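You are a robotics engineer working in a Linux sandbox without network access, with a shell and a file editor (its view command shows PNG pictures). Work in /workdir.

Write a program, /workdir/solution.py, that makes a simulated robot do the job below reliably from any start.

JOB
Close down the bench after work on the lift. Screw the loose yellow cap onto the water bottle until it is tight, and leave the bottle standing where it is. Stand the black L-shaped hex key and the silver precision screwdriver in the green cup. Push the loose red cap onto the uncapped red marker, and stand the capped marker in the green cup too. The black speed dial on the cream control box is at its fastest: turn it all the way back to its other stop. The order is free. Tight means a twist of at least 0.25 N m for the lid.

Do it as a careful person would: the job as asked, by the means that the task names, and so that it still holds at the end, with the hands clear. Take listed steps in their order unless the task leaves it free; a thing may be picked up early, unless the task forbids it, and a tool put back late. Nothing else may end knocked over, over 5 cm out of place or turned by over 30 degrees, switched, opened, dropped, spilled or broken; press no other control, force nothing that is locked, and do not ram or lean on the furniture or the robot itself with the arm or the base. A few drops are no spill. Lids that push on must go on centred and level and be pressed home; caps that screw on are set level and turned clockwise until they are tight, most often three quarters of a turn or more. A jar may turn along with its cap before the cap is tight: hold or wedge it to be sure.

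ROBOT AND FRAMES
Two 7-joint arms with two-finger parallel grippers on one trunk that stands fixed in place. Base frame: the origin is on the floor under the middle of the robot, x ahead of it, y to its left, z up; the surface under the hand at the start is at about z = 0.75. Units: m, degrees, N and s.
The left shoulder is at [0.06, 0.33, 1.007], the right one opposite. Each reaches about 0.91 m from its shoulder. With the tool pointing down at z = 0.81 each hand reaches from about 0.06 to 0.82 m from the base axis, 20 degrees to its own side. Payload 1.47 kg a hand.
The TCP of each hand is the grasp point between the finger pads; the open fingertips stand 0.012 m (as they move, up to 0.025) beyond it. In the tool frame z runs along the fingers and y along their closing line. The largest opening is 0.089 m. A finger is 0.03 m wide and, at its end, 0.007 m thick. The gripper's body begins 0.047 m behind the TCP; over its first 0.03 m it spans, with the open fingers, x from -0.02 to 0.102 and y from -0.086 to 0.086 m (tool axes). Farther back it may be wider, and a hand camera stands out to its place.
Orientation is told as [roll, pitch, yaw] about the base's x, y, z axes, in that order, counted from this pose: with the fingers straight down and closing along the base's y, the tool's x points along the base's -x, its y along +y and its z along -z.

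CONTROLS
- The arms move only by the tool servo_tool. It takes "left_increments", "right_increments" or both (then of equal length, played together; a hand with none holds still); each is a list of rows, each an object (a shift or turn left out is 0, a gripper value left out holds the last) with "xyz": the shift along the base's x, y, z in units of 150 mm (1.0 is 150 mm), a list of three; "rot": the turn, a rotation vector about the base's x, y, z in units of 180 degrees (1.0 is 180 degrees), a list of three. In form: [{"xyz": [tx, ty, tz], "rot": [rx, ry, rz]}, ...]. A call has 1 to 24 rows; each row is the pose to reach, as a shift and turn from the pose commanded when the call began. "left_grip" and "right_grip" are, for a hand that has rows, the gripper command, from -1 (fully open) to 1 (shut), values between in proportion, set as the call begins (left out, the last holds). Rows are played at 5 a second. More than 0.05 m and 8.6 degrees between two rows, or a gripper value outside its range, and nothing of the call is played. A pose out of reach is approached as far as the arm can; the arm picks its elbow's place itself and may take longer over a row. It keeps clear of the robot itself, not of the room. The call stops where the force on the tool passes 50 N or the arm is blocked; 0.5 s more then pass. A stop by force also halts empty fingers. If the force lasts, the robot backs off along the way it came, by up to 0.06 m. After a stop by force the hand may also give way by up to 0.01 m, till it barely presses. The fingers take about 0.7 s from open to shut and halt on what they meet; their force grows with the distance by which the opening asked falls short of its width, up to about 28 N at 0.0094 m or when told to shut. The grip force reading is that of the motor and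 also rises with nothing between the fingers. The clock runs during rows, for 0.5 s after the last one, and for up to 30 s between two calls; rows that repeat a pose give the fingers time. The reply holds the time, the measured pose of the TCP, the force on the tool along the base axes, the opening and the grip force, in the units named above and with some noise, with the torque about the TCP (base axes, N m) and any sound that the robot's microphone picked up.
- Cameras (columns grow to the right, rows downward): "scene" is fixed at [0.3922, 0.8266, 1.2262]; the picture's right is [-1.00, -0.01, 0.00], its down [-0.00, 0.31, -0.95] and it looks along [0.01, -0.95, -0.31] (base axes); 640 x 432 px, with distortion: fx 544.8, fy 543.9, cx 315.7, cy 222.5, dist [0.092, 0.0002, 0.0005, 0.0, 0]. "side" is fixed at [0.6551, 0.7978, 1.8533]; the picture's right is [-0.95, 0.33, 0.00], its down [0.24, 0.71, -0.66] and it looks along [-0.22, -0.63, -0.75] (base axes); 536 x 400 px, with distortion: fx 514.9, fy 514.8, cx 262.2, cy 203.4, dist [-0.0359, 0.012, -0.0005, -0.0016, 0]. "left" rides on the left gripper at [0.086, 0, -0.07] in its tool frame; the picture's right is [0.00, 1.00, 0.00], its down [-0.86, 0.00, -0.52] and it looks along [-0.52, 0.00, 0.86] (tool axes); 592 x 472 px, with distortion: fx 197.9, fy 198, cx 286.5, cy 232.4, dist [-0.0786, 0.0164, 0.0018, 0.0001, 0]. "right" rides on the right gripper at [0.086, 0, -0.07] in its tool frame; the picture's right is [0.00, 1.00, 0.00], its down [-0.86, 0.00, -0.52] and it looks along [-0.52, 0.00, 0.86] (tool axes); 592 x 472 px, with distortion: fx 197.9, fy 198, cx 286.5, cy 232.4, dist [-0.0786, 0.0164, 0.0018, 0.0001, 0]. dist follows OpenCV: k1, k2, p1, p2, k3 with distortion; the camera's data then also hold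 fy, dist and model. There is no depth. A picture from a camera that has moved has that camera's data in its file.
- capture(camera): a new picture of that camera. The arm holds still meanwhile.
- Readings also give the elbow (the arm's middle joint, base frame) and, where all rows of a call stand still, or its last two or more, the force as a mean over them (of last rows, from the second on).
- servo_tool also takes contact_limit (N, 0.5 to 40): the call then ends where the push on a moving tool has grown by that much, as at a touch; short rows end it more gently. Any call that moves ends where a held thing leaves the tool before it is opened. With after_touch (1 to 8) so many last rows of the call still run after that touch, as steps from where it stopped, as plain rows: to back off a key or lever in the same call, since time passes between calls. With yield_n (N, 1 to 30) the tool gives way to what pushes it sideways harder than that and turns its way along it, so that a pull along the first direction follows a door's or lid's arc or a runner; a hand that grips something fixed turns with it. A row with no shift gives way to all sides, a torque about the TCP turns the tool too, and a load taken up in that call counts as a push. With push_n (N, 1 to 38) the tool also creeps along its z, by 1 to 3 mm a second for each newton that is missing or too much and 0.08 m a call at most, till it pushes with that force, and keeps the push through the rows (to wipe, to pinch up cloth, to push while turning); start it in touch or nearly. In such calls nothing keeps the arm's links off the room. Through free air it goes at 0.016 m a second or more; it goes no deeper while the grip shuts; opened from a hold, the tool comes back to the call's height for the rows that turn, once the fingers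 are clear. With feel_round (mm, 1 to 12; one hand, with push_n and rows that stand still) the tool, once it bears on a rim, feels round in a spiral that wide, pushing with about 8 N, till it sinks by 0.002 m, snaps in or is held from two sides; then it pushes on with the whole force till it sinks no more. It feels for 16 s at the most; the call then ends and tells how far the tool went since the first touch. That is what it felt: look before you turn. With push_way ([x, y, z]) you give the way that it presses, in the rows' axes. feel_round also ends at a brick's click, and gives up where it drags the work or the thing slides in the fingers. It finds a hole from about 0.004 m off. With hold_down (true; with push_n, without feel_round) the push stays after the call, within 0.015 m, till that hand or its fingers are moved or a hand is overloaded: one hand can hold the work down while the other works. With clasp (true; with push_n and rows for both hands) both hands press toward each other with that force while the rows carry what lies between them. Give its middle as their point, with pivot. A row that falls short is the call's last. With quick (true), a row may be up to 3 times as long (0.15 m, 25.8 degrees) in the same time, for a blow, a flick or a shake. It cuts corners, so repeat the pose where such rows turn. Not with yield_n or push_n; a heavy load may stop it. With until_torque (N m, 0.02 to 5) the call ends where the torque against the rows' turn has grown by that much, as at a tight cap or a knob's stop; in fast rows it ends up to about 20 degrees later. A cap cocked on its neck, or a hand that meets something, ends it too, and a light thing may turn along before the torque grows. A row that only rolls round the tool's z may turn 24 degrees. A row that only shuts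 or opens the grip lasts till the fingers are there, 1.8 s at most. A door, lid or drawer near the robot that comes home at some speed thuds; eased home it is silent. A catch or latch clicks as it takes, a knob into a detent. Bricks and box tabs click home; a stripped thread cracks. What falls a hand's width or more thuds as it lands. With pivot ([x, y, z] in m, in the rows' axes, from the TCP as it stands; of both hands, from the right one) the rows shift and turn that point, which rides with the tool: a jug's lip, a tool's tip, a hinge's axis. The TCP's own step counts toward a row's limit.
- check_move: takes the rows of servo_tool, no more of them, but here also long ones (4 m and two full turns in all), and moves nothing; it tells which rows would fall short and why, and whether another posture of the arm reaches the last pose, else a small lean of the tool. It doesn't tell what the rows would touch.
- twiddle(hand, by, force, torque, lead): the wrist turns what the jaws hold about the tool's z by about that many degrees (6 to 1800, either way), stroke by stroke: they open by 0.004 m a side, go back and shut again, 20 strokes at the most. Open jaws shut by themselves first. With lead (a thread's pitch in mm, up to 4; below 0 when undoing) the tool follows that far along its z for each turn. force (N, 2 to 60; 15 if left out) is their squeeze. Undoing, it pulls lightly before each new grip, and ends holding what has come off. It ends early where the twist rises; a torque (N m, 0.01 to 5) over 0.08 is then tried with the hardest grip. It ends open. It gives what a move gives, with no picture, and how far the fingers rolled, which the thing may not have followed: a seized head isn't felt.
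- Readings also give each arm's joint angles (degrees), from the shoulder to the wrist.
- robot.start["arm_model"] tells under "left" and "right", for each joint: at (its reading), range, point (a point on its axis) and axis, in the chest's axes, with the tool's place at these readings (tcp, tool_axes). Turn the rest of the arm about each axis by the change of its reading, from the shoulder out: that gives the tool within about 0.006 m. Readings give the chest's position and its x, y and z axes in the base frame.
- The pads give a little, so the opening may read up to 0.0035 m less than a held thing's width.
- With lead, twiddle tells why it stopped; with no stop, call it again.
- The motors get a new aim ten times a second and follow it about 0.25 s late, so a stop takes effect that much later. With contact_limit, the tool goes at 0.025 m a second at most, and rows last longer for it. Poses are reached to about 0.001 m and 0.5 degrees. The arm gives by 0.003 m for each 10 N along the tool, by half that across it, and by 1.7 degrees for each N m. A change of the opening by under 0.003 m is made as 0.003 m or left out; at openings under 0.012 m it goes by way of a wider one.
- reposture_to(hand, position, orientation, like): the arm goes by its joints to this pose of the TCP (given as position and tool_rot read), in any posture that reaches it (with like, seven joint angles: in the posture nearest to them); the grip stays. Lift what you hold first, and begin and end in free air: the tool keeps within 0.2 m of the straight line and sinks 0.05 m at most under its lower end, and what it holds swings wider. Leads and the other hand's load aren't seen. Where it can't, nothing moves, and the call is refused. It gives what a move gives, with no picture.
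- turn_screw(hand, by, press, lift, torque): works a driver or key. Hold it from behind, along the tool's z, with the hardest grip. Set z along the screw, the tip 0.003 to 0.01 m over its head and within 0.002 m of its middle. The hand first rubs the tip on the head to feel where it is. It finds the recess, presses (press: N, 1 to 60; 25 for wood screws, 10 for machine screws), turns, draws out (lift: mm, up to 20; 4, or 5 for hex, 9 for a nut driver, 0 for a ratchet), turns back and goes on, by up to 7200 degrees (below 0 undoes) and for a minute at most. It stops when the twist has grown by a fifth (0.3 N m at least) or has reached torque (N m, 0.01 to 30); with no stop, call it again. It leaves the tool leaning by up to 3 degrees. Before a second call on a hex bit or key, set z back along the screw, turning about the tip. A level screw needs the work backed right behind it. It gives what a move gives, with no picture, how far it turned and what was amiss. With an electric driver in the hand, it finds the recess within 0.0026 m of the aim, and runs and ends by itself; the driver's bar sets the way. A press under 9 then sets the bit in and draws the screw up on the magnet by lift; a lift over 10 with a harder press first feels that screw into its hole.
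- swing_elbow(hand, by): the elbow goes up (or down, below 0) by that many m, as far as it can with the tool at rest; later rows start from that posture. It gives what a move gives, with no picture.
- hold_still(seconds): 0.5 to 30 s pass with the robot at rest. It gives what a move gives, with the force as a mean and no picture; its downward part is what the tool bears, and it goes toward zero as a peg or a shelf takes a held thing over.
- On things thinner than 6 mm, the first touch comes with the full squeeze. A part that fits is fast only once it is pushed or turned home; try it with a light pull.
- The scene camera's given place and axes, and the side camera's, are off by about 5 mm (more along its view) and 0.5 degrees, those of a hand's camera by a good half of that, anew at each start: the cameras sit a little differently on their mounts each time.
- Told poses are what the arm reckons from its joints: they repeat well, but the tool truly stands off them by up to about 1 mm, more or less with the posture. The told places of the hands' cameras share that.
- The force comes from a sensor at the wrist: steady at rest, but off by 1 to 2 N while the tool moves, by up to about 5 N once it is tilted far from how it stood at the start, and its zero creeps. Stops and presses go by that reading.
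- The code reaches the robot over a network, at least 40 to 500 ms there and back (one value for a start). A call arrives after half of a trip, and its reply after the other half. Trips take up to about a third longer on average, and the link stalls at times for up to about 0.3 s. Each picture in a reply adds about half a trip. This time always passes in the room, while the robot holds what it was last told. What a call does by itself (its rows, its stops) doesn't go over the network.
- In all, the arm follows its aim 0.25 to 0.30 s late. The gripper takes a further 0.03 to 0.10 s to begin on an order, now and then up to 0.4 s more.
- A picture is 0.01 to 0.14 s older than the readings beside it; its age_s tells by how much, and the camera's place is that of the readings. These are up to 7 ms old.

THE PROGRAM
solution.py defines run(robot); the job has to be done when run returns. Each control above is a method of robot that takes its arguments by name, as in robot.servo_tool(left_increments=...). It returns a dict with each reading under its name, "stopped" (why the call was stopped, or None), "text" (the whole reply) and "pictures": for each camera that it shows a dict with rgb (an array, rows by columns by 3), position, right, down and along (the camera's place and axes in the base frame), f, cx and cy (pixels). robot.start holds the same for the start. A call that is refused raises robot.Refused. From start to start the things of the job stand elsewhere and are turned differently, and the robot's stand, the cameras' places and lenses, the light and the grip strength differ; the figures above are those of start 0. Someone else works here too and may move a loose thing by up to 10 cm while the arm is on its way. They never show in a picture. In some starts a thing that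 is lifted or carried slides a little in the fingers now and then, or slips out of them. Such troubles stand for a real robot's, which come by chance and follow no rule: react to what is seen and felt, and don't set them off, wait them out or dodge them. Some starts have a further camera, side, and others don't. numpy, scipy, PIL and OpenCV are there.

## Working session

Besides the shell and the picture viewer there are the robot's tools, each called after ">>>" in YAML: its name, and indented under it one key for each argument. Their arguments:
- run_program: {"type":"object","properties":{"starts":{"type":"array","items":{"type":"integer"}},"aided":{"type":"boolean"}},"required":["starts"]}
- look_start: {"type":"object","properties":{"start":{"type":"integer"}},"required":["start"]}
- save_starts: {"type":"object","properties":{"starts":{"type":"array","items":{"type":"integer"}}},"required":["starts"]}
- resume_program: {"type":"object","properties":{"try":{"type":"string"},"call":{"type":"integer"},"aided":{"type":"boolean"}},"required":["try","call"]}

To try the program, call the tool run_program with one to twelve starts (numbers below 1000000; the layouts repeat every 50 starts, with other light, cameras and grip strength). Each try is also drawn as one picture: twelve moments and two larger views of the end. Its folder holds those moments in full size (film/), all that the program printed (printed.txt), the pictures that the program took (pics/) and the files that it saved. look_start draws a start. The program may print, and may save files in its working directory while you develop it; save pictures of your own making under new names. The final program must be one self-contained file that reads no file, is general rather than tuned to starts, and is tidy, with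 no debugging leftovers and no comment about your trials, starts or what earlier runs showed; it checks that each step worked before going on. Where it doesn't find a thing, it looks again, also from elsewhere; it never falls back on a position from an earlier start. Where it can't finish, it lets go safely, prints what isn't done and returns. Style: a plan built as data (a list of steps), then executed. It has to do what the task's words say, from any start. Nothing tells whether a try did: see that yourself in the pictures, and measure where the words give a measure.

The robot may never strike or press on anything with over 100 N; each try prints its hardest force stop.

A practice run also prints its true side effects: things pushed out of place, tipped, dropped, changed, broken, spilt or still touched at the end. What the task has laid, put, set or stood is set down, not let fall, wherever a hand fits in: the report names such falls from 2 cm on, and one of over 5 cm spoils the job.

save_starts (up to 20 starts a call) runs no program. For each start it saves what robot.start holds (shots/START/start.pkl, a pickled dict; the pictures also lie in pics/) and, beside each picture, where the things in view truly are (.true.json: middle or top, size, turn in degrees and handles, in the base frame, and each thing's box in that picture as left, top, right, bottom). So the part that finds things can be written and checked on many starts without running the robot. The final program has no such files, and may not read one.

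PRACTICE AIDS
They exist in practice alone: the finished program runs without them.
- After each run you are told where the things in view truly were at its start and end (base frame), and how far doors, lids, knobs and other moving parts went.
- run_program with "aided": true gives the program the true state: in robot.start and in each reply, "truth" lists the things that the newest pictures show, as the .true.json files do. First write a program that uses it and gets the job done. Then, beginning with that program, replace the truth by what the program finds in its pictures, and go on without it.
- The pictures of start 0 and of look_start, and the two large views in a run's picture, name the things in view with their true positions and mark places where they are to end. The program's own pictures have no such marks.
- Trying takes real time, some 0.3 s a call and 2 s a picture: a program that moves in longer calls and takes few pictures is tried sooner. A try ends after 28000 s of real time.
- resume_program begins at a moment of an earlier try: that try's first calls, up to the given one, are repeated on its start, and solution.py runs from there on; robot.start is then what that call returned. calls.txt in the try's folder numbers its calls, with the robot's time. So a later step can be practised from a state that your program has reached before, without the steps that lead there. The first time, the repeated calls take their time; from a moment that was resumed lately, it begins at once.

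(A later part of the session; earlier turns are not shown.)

>>> run_program:
  starts: [40,41,42,43,44,45,46,47,48,49]
  aided: false

```text
start 40: the program ran to its end; ended at 750 s after 351 calls; force stops 0; side effects: none; picture: runs/050_start40/film.png
truly, at the start (base frame, m): water bottle middle [0.498, 0.034, 0.856], turned 170.0 degrees; hex key middle [0.479, 0.33, 0.752], turned -13.0 degrees; plastic cup middle [0.508, 0.198, 0.8], turned 138.0 degrees; permanent marker middle [0.449, 0.1, 0.759], turned -90.0 degrees; precision screwdriver middle [0.327, -0.073, 0.759], turned -72.0 degrees; speed dial middle [0.742, 0.097, 0.804], turned to 70.0 degrees (shut 0.0, open 70.0); marker cap middle [0.37, 0.261, 0.773], turned -90.0 degrees; short test block middle [0.65, 0.3, 0.787], turned -93.0 degrees; usb stick middle [0.614, -0.017, 0.754], turned -20.0 degrees; lid middle [0.65, -0.1, 0.756], turned -90.0 degrees
truly, at the end (base frame, m): water bottle middle [0.498, 0.035, 0.856], turned 171.0 degrees; hex key middle [0.517, 0.185, 0.801], turned 105.0 degrees; plastic cup middle [0.508, 0.198, 0.8], turned 138.0 degrees; permanent marker middle [0.507, 0.176, 0.818], turned 9.0 degrees; precision screwdriver middle [0.501, 0.211, 0.837], turned -21.0 degrees; speed dial middle [0.742, 0.097, 0.804], turned to -0.0 degrees (shut 0.0, open 70.0); network plug tab middle [0.434, -0.559, 0.77], turned to -0.0 degrees (shut 0.0, open 14.0); ctrl key middle [0.43, -0.601, 0.774], slid to -0.0 (shut 0.0, open 0.002); network plug middle [0.434, -0.558, 0.762], turned -174.0 degrees; fn key middle [0.432, -0.622, 0.774], slid to -0.0 (shut 0.0, open 0.002); shift key middle [0.449, -0.608, 0.774], slid to -0.0 (shut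 0.0, open 0.002); super key middle [0.434, -0.64, 0.774], slid to -0.0 (shut 0.0, open 0.002); caps key middle [0.467, -0.601, 0.774], slid to -0.0 (shut 0.0, open 0.002); z key middle [0.453, -0.638, 0.774], slid to -0.0 (shut 0.0, open 0.002); alt key middle [0.436, -0.659, 0.774], slid to -0.0 (shut 0.0, open 0.002); a key middle [0.47, -0.627, 0.774], slid to -0.0 (shut 0.0, open 0.002)
truly, parts that move: speed dial turns from 0 (shut) to 70 (open) degrees: 70 at the start, -0 to 70 on the way, -0 at the end; power switch turns from 0 (shut) to 20 (open) degrees: 20 at the start, 20 to 20 on the way, 20 at the end; down button slides from 0 (shut) to 3 (open) mm: -0 at the start, -0 to -0 on the way, -0 at the end; probe button slides from 0 (shut) to 3 (open) mm: -0 at the start, -0 to -0 on the way, -0 at the end; up button slides from 0 (shut) to 3 (open) mm: -0 at the start, -0 to -0 on the way, -0 at the end; ctrl key slides from 0 (shut) to 2 (open) mm: -0 at the start, -0 to -0 on the way, -0 at the end; backtick key slides from 0 (shut) to 2 (open) mm: -0 at the start, -0 to -0 on the way, -0 at the end; tab key slides from 0 (shut) to 2 (open) mm: -0 at the start, -0 to -0 on the way, -0 at the end
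stand the hex key in the cup: the key slipped from the fingers
stand the hex key in the cup: the key slipped from the fingers
done: screw the lid onto the bottle
done: turn the speed dial to slow
done: stand the hex key in the cup
done: make room round the cup
done: stand the screwdriver in the cup
done: push the cap onto the marker
done: stand the marker in the cup

start 41: the program ran to its end; ended at 584 s after 278 calls; force stops 0; side effects: none; picture: runs/050_start41/film.png
truly, at the start (base frame, m): water bottle middle [0.427, -0.105, 0.856], turned 77.0 degrees; hex key middle [0.44, 0.132, 0.752], turned -106.0 degrees; plastic cup middle [0.549, 0.195, 0.8], turned 42.0 degrees; permanent marker middle [0.449, 0.0, 0.759], turned -90.0 degrees; precision screwdriver middle [0.46, -0.332, 0.759], turned 2.0 degrees; speed dial middle [0.742, -0.003, 0.804], turned to 70.0 degrees (shut 0.0, open 70.0); marker cap middle [0.37, 0.161, 0.773], turned -90.0 degrees
truly, at the end (base frame, m): water bottle middle [0.426, -0.105, 0.856], turned 77.0 degrees; hex key middle [0.533, 0.196, 0.801], turned -23.0 degrees; plastic cup middle [0.549, 0.195, 0.8], turned 42.0 degrees; permanent marker middle [0.53, 0.202, 0.818], turned -125.0 degrees; precision screwdriver middle [0.562, 0.198, 0.837], turned -131.0 degrees; speed dial middle [0.743, -0.004, 0.804], turned to -0.0 degrees (shut 0.0, open 70.0); network plug tab middle [0.434, -0.659, 0.77], turned to -0.0 degrees (shut 0.0, open 14.0); network plug middle [0.434, -0.658, 0.762], turned -174.0 degrees; ctrl key middle [0.43, -0.701, 0.774], slid to -0.0 (shut 0.0, open 0.002); shift key middle [0.449, -0.708, 0.774], slid to -0.0 (shut 0.0, open 0.002); fn key middle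 [0.432, -0.722, 0.774], slid to -0.0 (shut 0.0, open 0.002); caps key middle [0.467, -0.701, 0.774], slid to -0.0 (shut 0.0, open 0.002); tab key middle [0.485, -0.697, 0.774], slid to -0.0 (shut 0.0, open 0.002); super key middle [0.434, -0.74, 0.774], slid to -0.0 (shut 0.0, open 0.002); backtick key middle [0.503, -0.69, 0.774], slid to -0.0 (shut 0.0, open 0.002); a key middle [0.47, -0.727, 0.774], slid to -0.0 (shut 0.0, open 0.002)
truly, parts that move: speed dial turns from 0 (shut) to 70 (open) degrees: 70 at the start, -0 to 70 on the way, -0 at the end; power switch turns from 0 (shut) to 20 (open) degrees: 20 at the start, 20 to 20 on the way, 20 at the end; down button slides from 0 (shut) to 3 (open) mm: -0 at the start, -0 to -0 on the way, -0 at the end; probe button slides from 0 (shut) to 3 (open) mm: -0 at the start, -0 to -0 on the way, -0 at the end; up button slides from 0 (shut) to 3 (open) mm: -0 at the start, -0 to -0 on the way, -0 at the end; cycle button slides from 0 (shut) to 3 (open) mm: -0 at the start, -0 to -0 on the way, -0 at the end; emergency stop slides from 0 (shut) to 7 (open) mm: 0 at the start, 0 to 0 on the way, 0 at the end; tab key slides from 0 (shut) to 2 (open) mm: -0 at the start, -0 to -0 on the way, -0 at the end
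screw the lid onto the bottle: the lid slipped from the fingers
done: screw the lid onto the bottle
done: turn the speed dial to slow
done: stand the hex key in the cup
done: make room round the cup
done: stand the screwdriver in the cup
done: push the cap onto the marker
done: stand the marker in the cup

start 42: the program ran to its end; ended at 499 s after 248 calls; force stops 0; side effects: none; picture: runs/050_start42/film.png
truly, at the start (base frame, m): water bottle middle [0.4, -0.027, 0.856], turned 164.0 degrees; hex key middle [0.353, 0.186, 0.752], turned -115.0 degrees; plastic cup middle [0.546, 0.191, 0.8], turned -65.0 degrees; permanent marker middle [0.449, 0.1, 0.759], turned -90.0 degrees; precision screwdriver middle [0.393, -0.213, 0.759], turned 92.0 degrees; speed dial middle [0.742, 0.097, 0.804], turned to 70.0 degrees (shut 0.0, open 70.0); marker cap middle [0.37, 0.261, 0.773], turned -90.0 degrees
truly, at the end (base frame, m): water bottle middle [0.4, -0.027, 0.856], turned 164.0 degrees; hex key middle [0.549, 0.193, 0.802], turned -134.0 degrees; plastic cup middle [0.546, 0.191, 0.8], turned -65.0 degrees; permanent marker middle [0.558, 0.18, 0.813], turned -16.0 degrees; precision screwdriver middle [0.538, 0.202, 0.837], turned 94.0 degrees; speed dial middle [0.742, 0.097, 0.804], turned to 0.0 degrees (shut 0.0, open 70.0); network plug tab middle [0.434, -0.559, 0.77], turned to -0.0 degrees (shut 0.0, open 14.0); ctrl key middle [0.43, -0.601, 0.774], slid to -0.0 (shut 0.0, open 0.002); network plug middle [0.434, -0.558, 0.762], turned -174.0 degrees; fn key middle [0.432, -0.622, 0.774], slid to -0.0 (shut 0.0, open 0.002); shift key middle [0.449, -0.608, 0.774], slid to -0.0 (shut 0.0, open 0.002); super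 key middle [0.434, -0.64, 0.774], slid to -0.0 (shut 0.0, open 0.002); caps key middle [0.467, -0.601, 0.774], slid to -0.0 (shut 0.0, open 0.002); z key middle [0.452, -0.638, 0.774], slid to -0.0 (shut 0.0, open 0.002); alt key middle [0.436, -0.659, 0.774], slid to -0.0 (shut 0.0, open 0.002); tab key middle [0.485, -0.597, 0.774], slid to -0.0 (shut 0.0, open 0.002)
truly, parts that move: speed dial turns from 0 (shut) to 70 (open) degrees: 70 at the start, -0 to 70 on the way, 0 at the end; power switch turns from 0 (shut) to 20 (open) degrees: 20 at the start, 20 to 20 on the way, 20 at the end; down button slides from 0 (shut) to 3 (open) mm: -0 at the start, -0 to -0 on the way, -0 at the end; probe button slides from 0 (shut) to 3 (open) mm: -0 at the start, -0 to -0 on the way, -0 at the end; up button slides from 0 (shut) to 3 (open) mm: -0 at the start, -0 to -0 on the way, -0 at the end; ctrl key slides from 0 (shut) to 2 (open) mm: -0 at the start, -0 to -0 on the way, -0 at the end; backtick key slides from 0 (shut) to 2 (open) mm: -0 at the start, -0 to -0 on the way, -0 at the end; tab key slides from 0 (shut) to 2 (open) mm: -0 at the start, -0 to -0 on the way, -0 at the end
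push the cap onto the marker: as they now sit in the fingers, cap and marker can't meet here
done: screw the lid onto the bottle
done: turn the speed dial to slow
done: stand the hex key in the cup
done: make room round the cup
done: stand the screwdriver in the cup
done: push the cap onto the marker
done: stand the marker in the cup

start 43: the program ran to its end; ended at 622 s after 244 calls; force stops 0; side effects: none; picture: runs/050_start43/film.png
truly, at the start (base frame, m): water bottle middle [0.307, -0.068, 0.856], turned 117.0 degrees; hex key middle [0.481, 0.442, 0.752], turned -43.0 degrees; plastic cup middle [0.518, 0.266, 0.8], turned -106.0 degrees; permanent marker middle [0.399, 0.1, 0.759], turned -90.0 degrees; precision screwdriver middle [0.447, -0.206, 0.759], turned -19.0 degrees; speed dial middle [0.692, 0.097, 0.804], turned to 70.0 degrees (shut 0.0, open 70.0); marker cap middle [0.32, 0.261, 0.773], turned -90.0 degrees; short test block middle [0.6, 0.3, 0.787], turned -93.0 degrees; middle test block middle [0.68, 0.315, 0.795], turned -88.0 degrees; power switch middle [0.692, 0.218, 0.798], turned to 20.0 degrees (shut 0.0, open 20.0); down button middle [0.688, 0.173, 0.798], slid to -0.0 (shut 0.0, open 0.003)
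truly, at the end (base frame, m): water bottle middle [0.306, -0.067, 0.856], turned 115.0 degrees; hex key middle [0.532, 0.271, 0.802], turned -154.0 degrees; plastic cup middle [0.518, 0.266, 0.8], turned -106.0 degrees; permanent marker middle [0.512, 0.254, 0.813], turned 111.0 degrees; precision screwdriver middle [0.518, 0.282, 0.837], turned 78.0 degrees; speed dial middle [0.692, 0.098, 0.804], turned to -0.0 degrees (shut 0.0, open 70.0); network plug tab middle [0.384, -0.559, 0.77], turned to -0.0 degrees (shut 0.0, open 14.0); ctrl key middle [0.38, -0.601, 0.774], slid to -0.0 (shut 0.0, open 0.002); network plug middle [0.384, -0.558, 0.762], turned -174.0 degrees; fn key middle [0.382, -0.622, 0.774], slid to -0.0 (shut 0.0, open 0.002); shift key middle [0.399, -0.608, 0.774], slid to -0.0 (shut 0.0, open 0.002); caps key middle [0.417, -0.601, 0.774], slid to -0.0 (shut 0.0, open 0.002); super key middle [0.384, -0.64, 0.774], slid to -0.0 (shut 0.0, open 0.002); tab key middle [0.435, -0.597, 0.774], slid to -0.0 (shut 0.0, open 0.002); z key middle [0.403, -0.638, 0.774], slid to -0.0 (shut 0.0, open 0.002); a key middle [0.42, -0.627, 0.774], slid to -0.0 (shut 0.0, open 0.002)
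truly, parts that move: speed dial turns from 0 (shut) to 70 (open) degrees: 70 at the start, -0 to 70 on the way, -0 at the end; power switch turns from 0 (shut) to 20 (open) degrees: 20 at the start, 20 to 20 on the way, 20 at the end; down button slides from 0 (shut) to 3 (open) mm: -0 at the start, -0 to -0 on the way, -0 at the end; probe button slides from 0 (shut) to 3 (open) mm: -0 at the start, -0 to -0 on the way, -0 at the end; up button slides from 0 (shut) to 3 (open) mm: -0 at the start, -0 to -0 on the way, -0 at the end; cycle button slides from 0 (shut) to 3 (open) mm: -0 at the start, -0 to -0 on the way, -0 at the end; backtick key slides from 0 (shut) to 2 (open) mm: -0 at the start, -0 to -0 on the way, -0 at the end; tab key slides from 0 (shut) to 2 (open) mm: -0 at the start, -0 to -0 on the way, -0 at the end
done: screw the lid onto the bottle
done: turn the speed dial to slow
done: stand the hex key in the cup
done: make room round the cup
done: stand the screwdriver in the cup
done: push the cap onto the marker
done: stand the marker in the cup

start 44: the program ran to its end; ended at 653 s after 270 calls; force stops 0; side effects: none; picture: runs/050_start44/film.png
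truly, at the start (base frame, m): water bottle middle [0.541, -0.037, 0.856], turned -108.0 degrees; hex key middle [0.454, 0.21, 0.752], turned 114.0 degrees; plastic cup middle [0.57, 0.15, 0.8], turned -90.0 degrees; permanent marker middle [0.449, 0.1, 0.759], turned -90.0 degrees; precision screwdriver middle [0.498, -0.238, 0.759], turned -23.0 degrees; speed dial middle [0.742, 0.097, 0.804], turned to 70.0 degrees (shut 0.0, open 70.0); marker cap middle [0.37, 0.261, 0.773], turned -90.0 degrees; short test block middle [0.65, 0.3, 0.787], turned -93.0 degrees
truly, at the end (base frame, m): water bottle middle [0.541, -0.038, 0.856], turned -109.0 degrees; hex key middle [0.58, 0.15, 0.799], turned -146.0 degrees; plastic cup middle [0.57, 0.15, 0.8], turned -90.0 degrees; permanent marker middle [0.554, 0.146, 0.813], turned -75.0 degrees; precision screwdriver middle [0.583, 0.151, 0.837], turned 34.0 degrees; speed dial middle [0.743, 0.097, 0.804], turned to 0.0 degrees (shut 0.0, open 70.0); network plug tab middle [0.434, -0.559, 0.77], turned to -0.0 degrees (shut 0.0, open 14.0); ctrl key middle [0.43, -0.601, 0.774], slid to -0.0 (shut 0.0, open 0.002); network plug middle [0.434, -0.558, 0.762], turned -174.0 degrees; fn key middle [0.432, -0.622, 0.774], slid to -0.0 (shut 0.0, open 0.002); shift key middle [0.449, -0.608, 0.774], slid to -0.0 (shut 0.0, open 0.002); super key middle [0.434, -0.64, 0.774], slid to -0.0 (shut 0.0, open 0.002); caps key middle [0.467, -0.601, 0.774], slid to -0.0 (shut 0.0, open 0.002); z key middle [0.452, -0.638, 0.774], slid to -0.0 (shut 0.0, open 0.002); alt key middle [0.436, -0.659, 0.774], slid to -0.0 (shut 0.0, open 0.002); tab key middle [0.485, -0.597, 0.774], slid to -0.0 (shut 0.0, open 0.002)
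truly, parts that move: speed dial turns from 0 (shut) to 70 (open) degrees: 70 at the start, -0 to 70 on the way, 0 at the end; power switch turns from 0 (shut) to 20 (open) degrees: 20 at the start, 20 to 20 on the way, 20 at the end; down button slides from 0 (shut) to 3 (open) mm: -0 at the start, -0 to -0 on the way, -0 at the end; probe button slides from 0 (shut) to 3 (open) mm: -0 at the start, -0 to -0 on the way, -0 at the end; up button slides from 0 (shut) to 3 (open) mm: -0 at the start, -0 to -0 on the way, -0 at the end; ctrl key slides from 0 (shut) to 2 (open) mm: -0 at the start, -0 to -0 on the way, -0 at the end; backtick key slides from 0 (shut) to 2 (open) mm: -0 at the start, -0 to -0 on the way, -0 at the end; tab key slides from 0 (shut) to 2 (open) mm: -0 at the start, -0 to -0 on the way, -0 at the end
stand the screwdriver in the cup: the screwdriver slipped from the fingers
done: screw the lid onto the bottle
done: turn the speed dial to slow
done: stand the hex key in the cup
done: make room round the cup
done: stand the screwdriver in the cup
done: push the cap onto the marker
done: stand the marker in the cup

start 45: the program ran to its end; ended at 1377 s after 665 calls; force stops 0; side effects: none; picture: runs/050_start45/film.png
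truly, at the start (base frame, m): water bottle middle [0.559, 0.011, 0.856], turned 173.0 degrees; hex key middle [0.349, 0.357, 0.752], turned -8.0 degrees; plastic cup middle [0.425, 0.141, 0.8], turned -70.0 degrees; permanent marker middle [0.449, 0.05, 0.759], turned -90.0 degrees; precision screwdriver middle [0.511, -0.263, 0.759], turned -97.0 degrees; speed dial middle [0.742, 0.047, 0.804], turned to 70.0 degrees (shut 0.0, open 70.0); marker cap middle [0.37, 0.211, 0.773], turned -90.0 degrees; usb stick middle [0.614, -0.067, 0.754], turned -20.0 degrees; lid middle [0.65, -0.15, 0.756], turned -90.0 degrees
truly, at the end (base frame, m): water bottle middle [0.56, 0.011, 0.856], turned 172.0 degrees; hex key middle [0.349, 0.357, 0.752], turned -8.0 degrees; plastic cup middle [0.425, 0.141, 0.8], turned -70.0 degrees; permanent marker middle [0.447, 0.138, 0.821], turned 118.0 degrees; precision screwdriver middle [0.416, 0.15, 0.837], turned 87.0 degrees; speed dial middle [0.742, 0.047, 0.804], turned to -0.0 degrees (shut 0.0, open 70.0); network plug tab middle [0.434, -0.609, 0.77], turned to -0.0 degrees (shut 0.0, open 14.0); network plug middle [0.434, -0.608, 0.762], turned -174.0 degrees; ctrl key middle [0.43, -0.651, 0.774], slid to -0.0 (shut 0.0, open 0.002); fn key middle [0.432, -0.672, 0.774], slid to -0.0 (shut 0.0, open 0.002); shift key middle [0.449, -0.658, 0.774], slid to -0.0 (shut 0.0, open 0.002); caps key middle [0.467, -0.651, 0.774], slid to -0.0 (shut 0.0, open 0.002); super key middle [0.434, -0.69, 0.774], slid to -0.0 (shut 0.0, open 0.002); tab key middle [0.485, -0.647, 0.774], slid to -0.0 (shut 0.0, open 0.002); z key middle [0.452, -0.688, 0.774], slid to -0.0 (shut 0.0, open 0.002); a key middle [0.47, -0.677,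 0.774], slid to -0.0 (shut 0.0, open 0.002)
truly, parts that move: speed dial turns from 0 (shut) to 70 (open) degrees: 70 at the start, -0 to 70 on the way, -0 at the end; power switch turns from 0 (shut) to 20 (open) degrees: 20 at the start, 20 to 20 on the way, 20 at the end; down button slides from 0 (shut) to 3 (open) mm: -0 at the start, -0 to -0 on the way, -0 at the end; backtick key slides from 0 (shut) to 2 (open) mm: -0 at the start, -0 to -0 on the way, -0 at the end; ctrl key slides from 0 (shut) to 2 (open) mm: -0 at the start, -0 to -0 on the way, -0 at the end; probe button slides from 0 (shut) to 3 (open) mm: -0 at the start, -0 to -0 on the way, -0 at the end; up button slides from 0 (shut) to 3 (open) mm: -0 at the start, -0 to -0 on the way, -0 at the end; cycle button slides from 0 (shut) to 3 (open) mm: -0 at the start, -0 to -0 on the way, -0 at the end
stand the hex key in the cup: found no way to pick up the key
stand the hex key in the cup: found no way to pick up the key
stand the hex key in the cup: found no way to pick up the key
stand the hex key in the cup: found no way to pick up the key
stand the hex key in the cup: found no way to pick up the key
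stand the hex key in the cup: found no way to pick up the key
stand the hex key in the cup: found no way to pick up the key
stand the hex key in the cup: found no way to pick up the key
stand the hex key in the cup: found no way to pick up the key
stand the hex key in the cup: found no way to pick up the key
stand the hex key in the cup: found no way to pick up the key
stand the hex key in the cup: found no way to pick up the key
done: screw the lid onto the bottle
done: turn the speed dial to slow
NOT done: stand the hex key in the cup
done: make room round the cup
done: stand the screwdriver in the cup
done: push the cap onto the marker
done: stand the marker in the cup

start 46: the program ran to its end; ended at 600 s after 292 calls; force stops 0; side effects: none; picture: runs/050_start46/film.png
truly, at the start (base frame, m): water bottle middle [0.573, -0.07, 0.856], turned -85.0 degrees; hex key middle [0.566, 0.423, 0.752], turned 173.0 degrees; plastic cup middle [0.609, 0.26, 0.8], turned 105.0 degrees; permanent marker middle [0.499, 0.05, 0.759], turned -90.0 degrees; precision screwdriver middle [0.402, -0.386, 0.759], turned 87.0 degrees; speed dial middle [0.792, 0.047, 0.804], turned to 70.0 degrees (shut 0.0, open 70.0); marker cap middle [0.42, 0.211, 0.773], turned -90.0 degrees
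truly, at the end (base frame, m): water bottle middle [0.574, -0.07, 0.856], turned -85.0 degrees; hex key middle [0.6, 0.25, 0.801], turned 15.0 degrees; plastic cup middle [0.609, 0.26, 0.8], turned 105.0 degrees; permanent marker middle [0.591, 0.257, 0.818], turned 76.0 degrees; precision screwdriver middle [0.625, 0.265, 0.837], turned -29.0 degrees; speed dial middle [0.792, 0.047, 0.804], turned to 0.0 degrees (shut 0.0, open 70.0); network plug tab middle [0.484, -0.609, 0.77], turned to -0.0 degrees (shut 0.0, open 14.0); network plug middle [0.484, -0.608, 0.762], turned -174.0 degrees; ctrl key middle [0.48, -0.651, 0.774], slid to -0.0 (shut 0.0, open 0.002); fn key middle [0.482, -0.672, 0.774], slid to -0.0 (shut 0.0, open 0.002); shift key middle [0.499, -0.658, 0.774], slid to -0.0 (shut 0.0, open 0.002); super key middle [0.484, -0.69, 0.774], slid to -0.0 (shut 0.0, open 0.002); caps key middle [0.517, -0.651, 0.774], slid to -0.0 (shut 0.0, open 0.002); z key middle [0.502, -0.688, 0.774], slid to -0.0 (shut 0.0, open 0.002); alt key middle [0.486, -0.709, 0.774], slid to -0.0 (shut 0.0, open 0.002); tab key middle [0.535, -0.647, 0.774], slid to -0.0 (shut 0.0, open 0.002)
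truly, parts that move: speed dial turns from 0 (shut) to 70 (open) degrees: 70 at the start, -0 to 70 on the way, 0 at the end; network plug tab turns from 0 (shut) to 14 (open) degrees: -0 at the start, -0 to -0 on the way, -0 at the end; down button slides from 0 (shut) to 3 (open) mm: -0 at the start, -0 to -0 on the way, -0 at the end; power switch turns from 0 (shut) to 20 (open) degrees: 20 at the start, 20 to 20 on the way, 20 at the end; probe button slides from 0 (shut) to 3 (open) mm: -0 at the start, -0 to -0 on the way, -0 at the end; up button slides from 0 (shut) to 3 (open) mm: -0 at the start, -0 to -0 on the way, -0 at the end; cycle button slides from 0 (shut) to 3 (open) mm: -0 at the start, -0 to -0 on the way, -0 at the end; emergency stop slides from 0 (shut) to 7 (open) mm: 0 at the start, 0 to 0 on the way, 0 at the end
stand the hex key in the cup: the key slipped from the fingers
push the cap onto the marker: the marker slipped from the fingers
done: screw the lid onto the bottle
done: turn the speed dial to slow
done: stand the hex key in the cup
done: make room round the cup
done: stand the screwdriver in the cup
done: push the cap onto the marker
done: stand the marker in the cup

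start 47: the program ran to its end; ended at 537 s after 248 calls; force stops 0; side effects: none; picture: runs/050_start47/film.png
truly, at the start (base frame, m): water bottle middle [0.568, 0.106, 0.856], turned 49.0 degrees; hex key middle [0.394, 0.449, 0.752], turned 169.0 degrees; plastic cup middle [0.39, 0.027, 0.8], turned -114.0 degrees; permanent marker middle [0.449, 0.1, 0.759], turned -90.0 degrees; precision screwdriver middle [0.492, -0.158, 0.759], turned -147.0 degrees; speed dial middle [0.742, 0.097, 0.804], turned to 70.0 degrees (shut 0.0, open 70.0); marker cap middle [0.37, 0.261, 0.773], turned -90.0 degrees
truly, at the end (base frame, m): water bottle middle [0.568, 0.106, 0.856], turned 48.0 degrees; hex key middle [0.404, 0.019, 0.801], turned 127.0 degrees; plastic cup middle [0.39, 0.027, 0.8], turned -114.0 degrees; permanent marker middle [0.403, 0.039, 0.814], turned -97.0 degrees; precision screwdriver middle [0.38, 0.046, 0.836], turned 81.0 degrees; speed dial middle [0.742, 0.097, 0.804], turned to 0.0 degrees (shut 0.0, open 70.0); network plug tab middle [0.434, -0.559, 0.77], turned to -0.0 degrees (shut 0.0, open 14.0); ctrl key middle [0.43, -0.601, 0.774], slid to -0.0 (shut 0.0, open 0.002); network plug middle [0.434, -0.558, 0.762], turned -174.0 degrees; fn key middle [0.432, -0.622, 0.774], slid to -0.0 (shut 0.0, open 0.002); shift key middle [0.449, -0.608, 0.774], slid to -0.0 (shut 0.0, open 0.002); super key middle [0.434, -0.64, 0.774], slid to -0.0 (shut 0.0, open 0.002); caps key middle [0.467, -0.601, 0.774], slid to -0.0 (shut 0.0, open 0.002); z key middle [0.453, -0.638, 0.774], slid to -0.0 (shut 0.0, open 0.002); alt key middle [0.436, -0.659, 0.774], slid to -0.0 (shut 0.0, open 0.002); tab key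 middle [0.485, -0.597, 0.774], slid to -0.0 (shut 0.0, open 0.002)
truly, parts that move: speed dial turns from 0 (shut) to 70 (open) degrees: 70 at the start, -0 to 70 on the way, 0 at the end; power switch turns from 0 (shut) to 20 (open) degrees: 20 at the start, 20 to 20 on the way, 20 at the end; down button slides from 0 (shut) to 3 (open) mm: -0 at the start, -0 to -0 on the way, -0 at the end; probe button slides from 0 (shut) to 3 (open) mm: -0 at the start, -0 to -0 on the way, -0 at the end; up button slides from 0 (shut) to 3 (open) mm: -0 at the start, -0 to -0 on the way, -0 at the end; ctrl key slides from 0 (shut) to 2 (open) mm: -0 at the start, -0 to -0 on the way, -0 at the end; backtick key slides from 0 (shut) to 2 (open) mm: -0 at the start, -0 to -0 on the way, -0 at the end; tab key slides from 0 (shut) to 2 (open) mm: -0 at the start, -0 to -0 on the way, -0 at the end
done: screw the lid onto the bottle
done: turn the speed dial to slow
done: stand the hex key in the cup
done: make room round the cup
done: stand the screwdriver in the cup
done: push the cap onto the marker
done: stand the marker in the cup

start 48: the program ran to its end; ended at 576 s after 267 calls; force stops 0; side effects: none; picture: runs/050_start48/film.png
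truly, at the start (base frame, m): water bottle middle [0.469, -0.133, 0.856], turned 34.0 degrees; hex key middle [0.432, 0.449, 0.752], turned 140.0 degrees; plastic cup middle [0.442, 0.205, 0.8], turned -114.0 degrees; permanent marker middle [0.449, 0.05, 0.759], turned -90.0 degrees; precision screwdriver middle [0.38, -0.003, 0.759], turned 179.0 degrees; speed dial middle [0.742, 0.047, 0.804], turned to 70.0 degrees (shut 0.0, open 70.0); marker cap middle [0.37, 0.211, 0.773], turned -90.0 degrees
truly, at the end (base frame, m): water bottle middle [0.469, -0.133, 0.856], turned 33.0 degrees; hex key middle [0.445, 0.22, 0.801], turned -127.0 degrees; plastic cup middle [0.442, 0.205, 0.8], turned -114.0 degrees; permanent marker middle [0.455, 0.191, 0.817], turned 65.0 degrees; precision screwdriver middle [0.437, 0.194, 0.837], turned -168.0 degrees; speed dial middle [0.742, 0.047, 0.804], turned to 0.0 degrees (shut 0.0, open 70.0); network plug tab middle [0.434, -0.609, 0.77], turned to -0.0 degrees (shut 0.0, open 14.0); network plug middle [0.434, -0.608, 0.762], turned -174.0 degrees; ctrl key middle [0.43, -0.651, 0.774], slid to -0.0 (shut 0.0, open 0.002); fn key middle [0.432, -0.672, 0.774], slid to -0.0 (shut 0.0, open 0.002); shift key middle [0.449, -0.658, 0.774], slid to -0.0 (shut 0.0, open 0.002); caps key middle [0.467, -0.651, 0.774], slid to -0.0 (shut 0.0, open 0.002); super key middle [0.434, -0.69, 0.774], slid to -0.0 (shut 0.0, open 0.002); tab key middle [0.485, -0.647, 0.774], slid to -0.0 (shut 0.0, open 0.002); z key middle [0.453, -0.688, 0.774], slid to -0.0 (shut 0.0, open 0.002); a key middle [0.47, -0.677, 0.774], slid to -0.0 (shut 0.0, open 0.002)
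truly, parts that move: speed dial turns from 0 (shut) to 70 (open) degrees: 70 at the start, -0 to 70 on the way, 0 at the end; power switch turns from 0 (shut) to 20 (open) degrees: 20 at the start, 20 to 20 on the way, 20 at the end; down button slides from 0 (shut) to 3 (open) mm: -0 at the start, -0 to -0 on the way, -0 at the end; backtick key slides from 0 (shut) to 2 (open) mm: -0 at the start, -0 to -0 on the way, -0 at the end; ctrl key slides from 0 (shut) to 2 (open) mm: -0 at the start, -0 to -0 on the way, -0 at the end; probe button slides from 0 (shut) to 3 (open) mm: -0 at the start, -0 to -0 on the way, -0 at the end; up button slides from 0 (shut) to 3 (open) mm: -0 at the start, -0 to -0 on the way, -0 at the end; cycle button slides from 0 (shut) to 3 (open) mm: -0 at the start, -0 to -0 on the way, -0 at the end
done: screw the lid onto the bottle
done: turn the speed dial to slow
done: stand the hex key in the cup
done: make room round the cup
done: stand the screwdriver in the cup
done: push the cap onto the marker
done: stand the marker in the cup

start 49: the program ran to its end; ended at 532 s after 242 calls; force stops 0; side effects: none; picture: runs/050_start49/film.png
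truly, at the start (base frame, m): water bottle middle [0.394, -0.009, 0.856], turned 38.0 degrees; hex key middle [0.496, 0.333, 0.752], turned 157.0 degrees; plastic cup middle [0.469, 0.204, 0.8], turned -160.0 degrees; permanent marker middle [0.449, 0.1, 0.759], turned -90.0 degrees; precision screwdriver middle [0.449, -0.18, 0.759], turned 52.0 degrees; speed dial middle [0.742, 0.097, 0.804], turned to 70.0 degrees (shut 0.0, open 70.0); marker cap middle [0.37, 0.261, 0.773], turned -90.0 degrees; short test block middle [0.65, 0.3, 0.787], turned -93.0 degrees
truly, at the end (base frame, m): water bottle middle [0.393, -0.008, 0.856], turned 37.0 degrees; hex key middle [0.463, 0.222, 0.801], turned -78.0 degrees; plastic cup middle [0.469, 0.204, 0.8], turned -160.0 degrees; permanent marker middle [0.473, 0.224, 0.819], turned -176.0 degrees; precision screwdriver middle [0.472, 0.19, 0.837], turned -125.0 degrees; speed dial middle [0.743, 0.097, 0.804], turned to 0.0 degrees (shut 0.0, open 70.0); network plug tab middle [0.434, -0.559, 0.77], turned to -0.0 degrees (shut 0.0, open 14.0); ctrl key middle [0.43, -0.601, 0.774], slid to -0.0 (shut 0.0, open 0.002); network plug middle [0.434, -0.558, 0.762], turned -174.0 degrees; fn key middle [0.432, -0.622, 0.774], slid to -0.0 (shut 0.0, open 0.002); shift key middle [0.449, -0.608, 0.774], slid to -0.0 (shut 0.0, open 0.002); super key middle [0.434, -0.64, 0.774], slid to -0.0 (shut 0.0, open 0.002); caps key middle [0.467, -0.601, 0.774], slid to -0.0 (shut 0.0, open 0.002); z key middle [0.452, -0.638, 0.774], slid to -0.0 (shut 0.0, open 0.002); alt key middle [0.436, -0.659, 0.774], slid to -0.0 (shut 0.0, open 0.002); tab key middle [0.485, -0.597, 0.774], slid to -0.0 (shut 0.0, open 0.002)
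truly, parts that move: speed dial turns from 0 (shut) to 70 (open) degrees: 70 at the start, -0 to 70 on the way, 0 at the end; power switch turns from 0 (shut) to 20 (open) degrees: 20 at the start, 20 to 20 on the way, 20 at the end; down button slides from 0 (shut) to 3 (open) mm: -0 at the start, -0 to -0 on the way, -0 at the end; probe button slides from 0 (shut) to 3 (open) mm: -0 at the start, -0 to -0 on the way, -0 at the end; up button slides from 0 (shut) to 3 (open) mm: -0 at the start, -0 to -0 on the way, -0 at the end; ctrl key slides from 0 (shut) to 2 (open) mm: -0 at the start, -0 to -0 on the way, -0 at the end; backtick key slides from 0 (shut) to 2 (open) mm: -0 at the start, -0 to -0 on the way, -0 at the end; tab key slides from 0 (shut) to 2 (open) mm: -0 at the start, -0 to -0 on the way, -0 at the end
done: screw the lid onto the bottle
done: turn the speed dial to slow
done: stand the hex key in the cup
done: make room round the cup
done: stand the screwdriver in the cup
done: push the cap onto the marker
done: stand the marker in the cup
```

View /workdir/runs/050_start45/film.png

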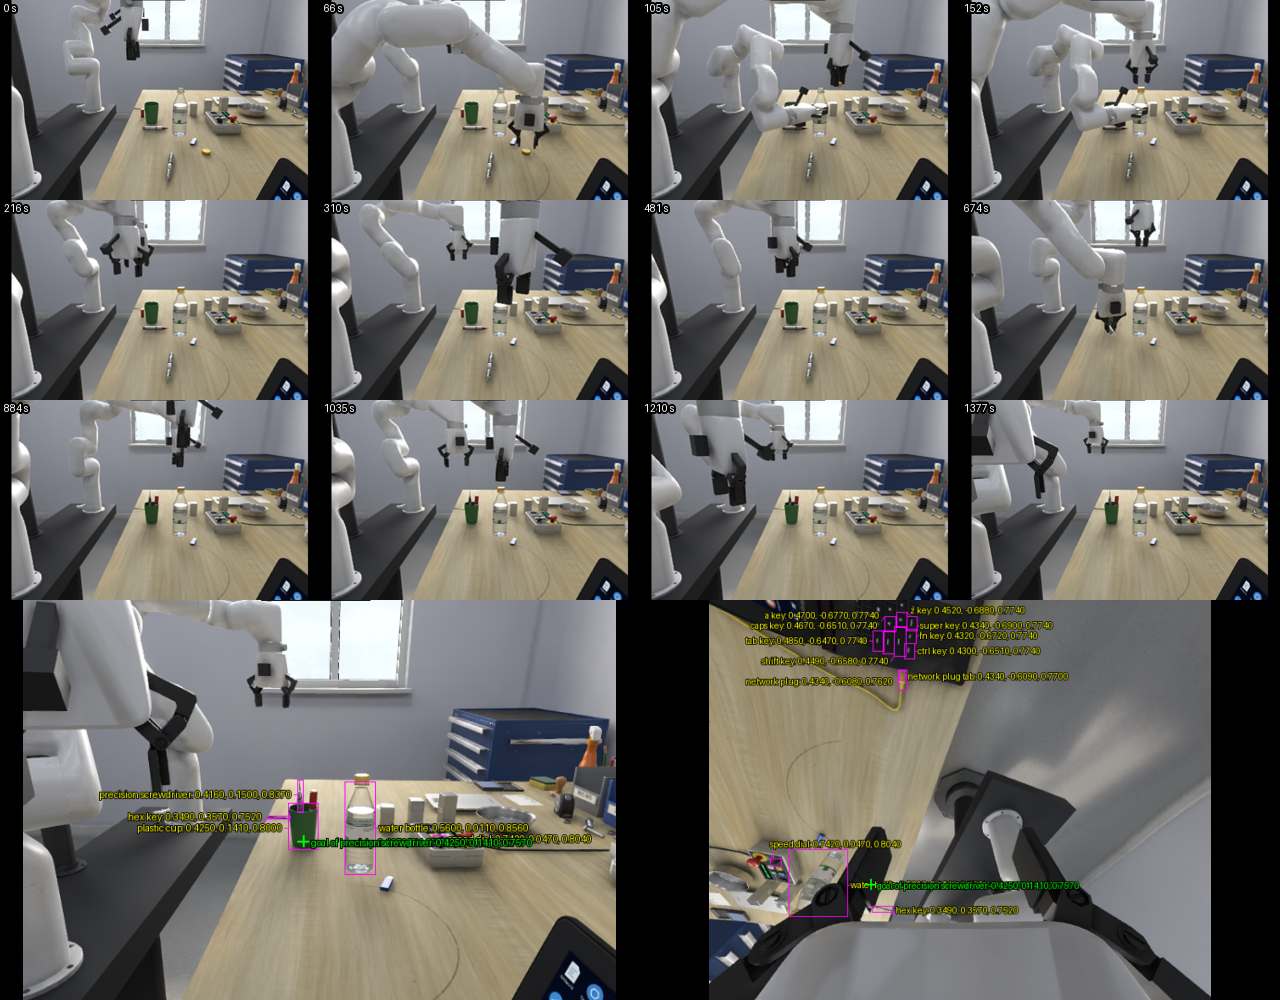

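```bash
cd /workdir && ls runs/050_start45 && ls runs/050_start45/pics | wc -l && sed -n 1,140p runs/050_start45/calls.txt | cut -c1-170; cat dev/t8.py | head -30; cat dev/cuptrack.py | head -40
```

```text
calls.txt
film
film.png
pics
printed.txt
solution.py
388
1 0.3 s check_move
2 5.8 s servo_tool
3 10.2 s servo_tool
4 10.4 s capture
5 10.8 s check_move
6 16.4 s servo_tool
7 20.7 s servo_tool
8 21.0 s capture
9 21.4 s check_move
10 25.1 s servo_tool
11 25.3 s capture
12 25.6 s check_move
13 29.4 s servo_tool
14 29.6 s capture
15 51.5 s check_move
16 55.5 s servo_tool
17 55.8 s check_move
18 60.3 s servo_tool
19 60.5 s capture
20 61.9 s servo_tool
21 64.9 s servo_tool
22 65.1 s capture
23 66.5 s servo_tool
24 69.2 s servo_tool
25 70.6 s servo_tool
26 72.4 s servo_tool
27 73.8 s check_move
28 76.6 s servo_tool
29 78.4 s check_move
30 83.9 s servo_tool
31 85.1 s servo_tool
32 85.3 s capture
33 90.7 s servo_tool
34 91.0 s capture
35 95.2 s servo_tool
36 96.3 s servo_tool
37 98.1 s servo_tool
38 99.5 s check_move
39 105.3 s servo_tool
40 108.6 s servo_tool
41 108.8 s capture
42 109.2 s capture
43 111.3 s servo_tool
44 111.5 s capture
45 111.8 s capture
46 113.3 s servo_tool
47 116.3 s servo_tool
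48 116.5 s capture
49 116.8 s capture
50 118.3 s servo_tool
51 119.6 s servo_tool
52 119.8 s capture
53 120.2 s capture
54 120.7 s check_move
55 126.2 s servo_tool
56 131.8 s servo_tool
57 134.0 s servo_tool
58 135.7 s servo_tool
59 140.4 s servo_tool
60 143.9 s servo_tool
61 145.2 s servo_tool
62 146.6 s servo_tool
63 147.9 s servo_tool
64 149.2 s servo_tool
65 150.4 s servo_tool
66 151.6 s servo_tool
67 152.7 s servo_tool
68 154.5 s servo_tool
69 156.2 s check_move
70 160.9 s servo_tool
71 161.4 s check_move
72 167.1 s servo_tool
73 167.3 s capture
74 168.8 s servo_tool
75 171.1 s servo_tool
76 172.3 s servo_tool
77 177.8 s servo_tool
78 178.9 s servo_tool
79 180.3 s servo_tool
80 181.5 s servo_tool
81 181.7 s capture
82 183.2 s check_move
83 187.8 s servo_tool
84 188.0 s capture
85 188.4 s check_move
86 191.9 s servo_tool
87 192.1 s capture
88 194.5 s check_move
89 198.2 s servo_tool
90 198.4 s capture
91 198.8 s check_move
92 202.6 s servo_tool
93 202.8 s capture
94 205.3 s check_move
95 210.1 s servo_tool
96 210.3 s capture
97 210.8 s check_move
98 215.5 s servo_tool
99 215.7 s capture
100 218.8 s check_move
101 222.9 s servo_tool
102 223.2 s capture
103 223.6 s check_move
104 227.9 s servo_tool
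105 228.2 s capture
106 231.6 s check_move
107 235.3 s servo_tool
108 235.5 s capture
109 235.9 s check_move
110 239.7 s servo_tool
111 239.9 s capture
112 243.2 s check_move
113 246.8 s servo_tool
114 246.9 s capture
115 247.3 s check_move
116 250.9 s servo_tool
117 251.1 s capture
118 255.7 s check_move
119 260.4 s servo_tool
120 260.7 s capture
121 261.1 s check_move
122 265.8 s servo_tool
123 266.0 s capture
124 268.4 s check_move
125 272.1 s servo_tool
126 272.3 s capture
127 272.7 s check_move
128 276.5 s servo_tool
129 276.7 s capture
130 279.6 s check_move
131 284.4 s servo_tool
132 284.6 s capture
133 285.0 s check_move
134 289.8 s servo_tool
135 290.0 s capture
136 293.4 s check_move
137 297.6 s servo_tool
138 297.8 s capture
139 298.2 s check_move
140 302.4 s servo_tool
exec(open('dev/off.py').read())
r=sys.argv[1]; ims=[]
for n in sys.argv[2:]:
    im=cv2.imread(f'runs/{r}/o{int(n):03d}.jpg'); im=cv2.resize(im,(592,472),interpolation=cv2.INTER_AREA); cv2.putText(im,n,(5,20),0,0.7,(0,0,255),2); ims.append(im)
sheet(ims,3)
exec(open('dev/off.py').read())
from PIL import Image
r=sys.argv[1]; c=np.array(eval(sys.argv[2])+(0,)); T0=shifted(SHAPES['cup'].rests[0],c); sh=SHAPES['cup']
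for f in sorted(glob.glob(rundir(r)+'/pics/*.json')):
    if 'left' not in f and 'right' not in f or 'true' in f: continue
    p=json.load(open(f)); p['rgb']=np.array(Image.open(f[:-5]+'.png').convert('RGB'))
    v=View(p,told_camera(p),WOOD,[]); v.cues()
    d=np.linalg.norm(v.camera[:3,3]-at(T0,(0,0,.05)))
    px=v.project(at(T0,(0,0,.05))[None])[0]
    if d>0.42 or v.depth(at(T0,(0,0,.05))[None])[0]<0.03 or not(30<px[0]<560 and 30<px[1]<330): continue
    T=refine(sh,T0,[v],(0.005*X,0.005*Y)); m=match_of(sh,T,[v])
    if m>0.6: print(f.split('/')[-1][:-5],mm((T-T0)[:2,3]),'%.2f d %.2f'%(m,d))
```

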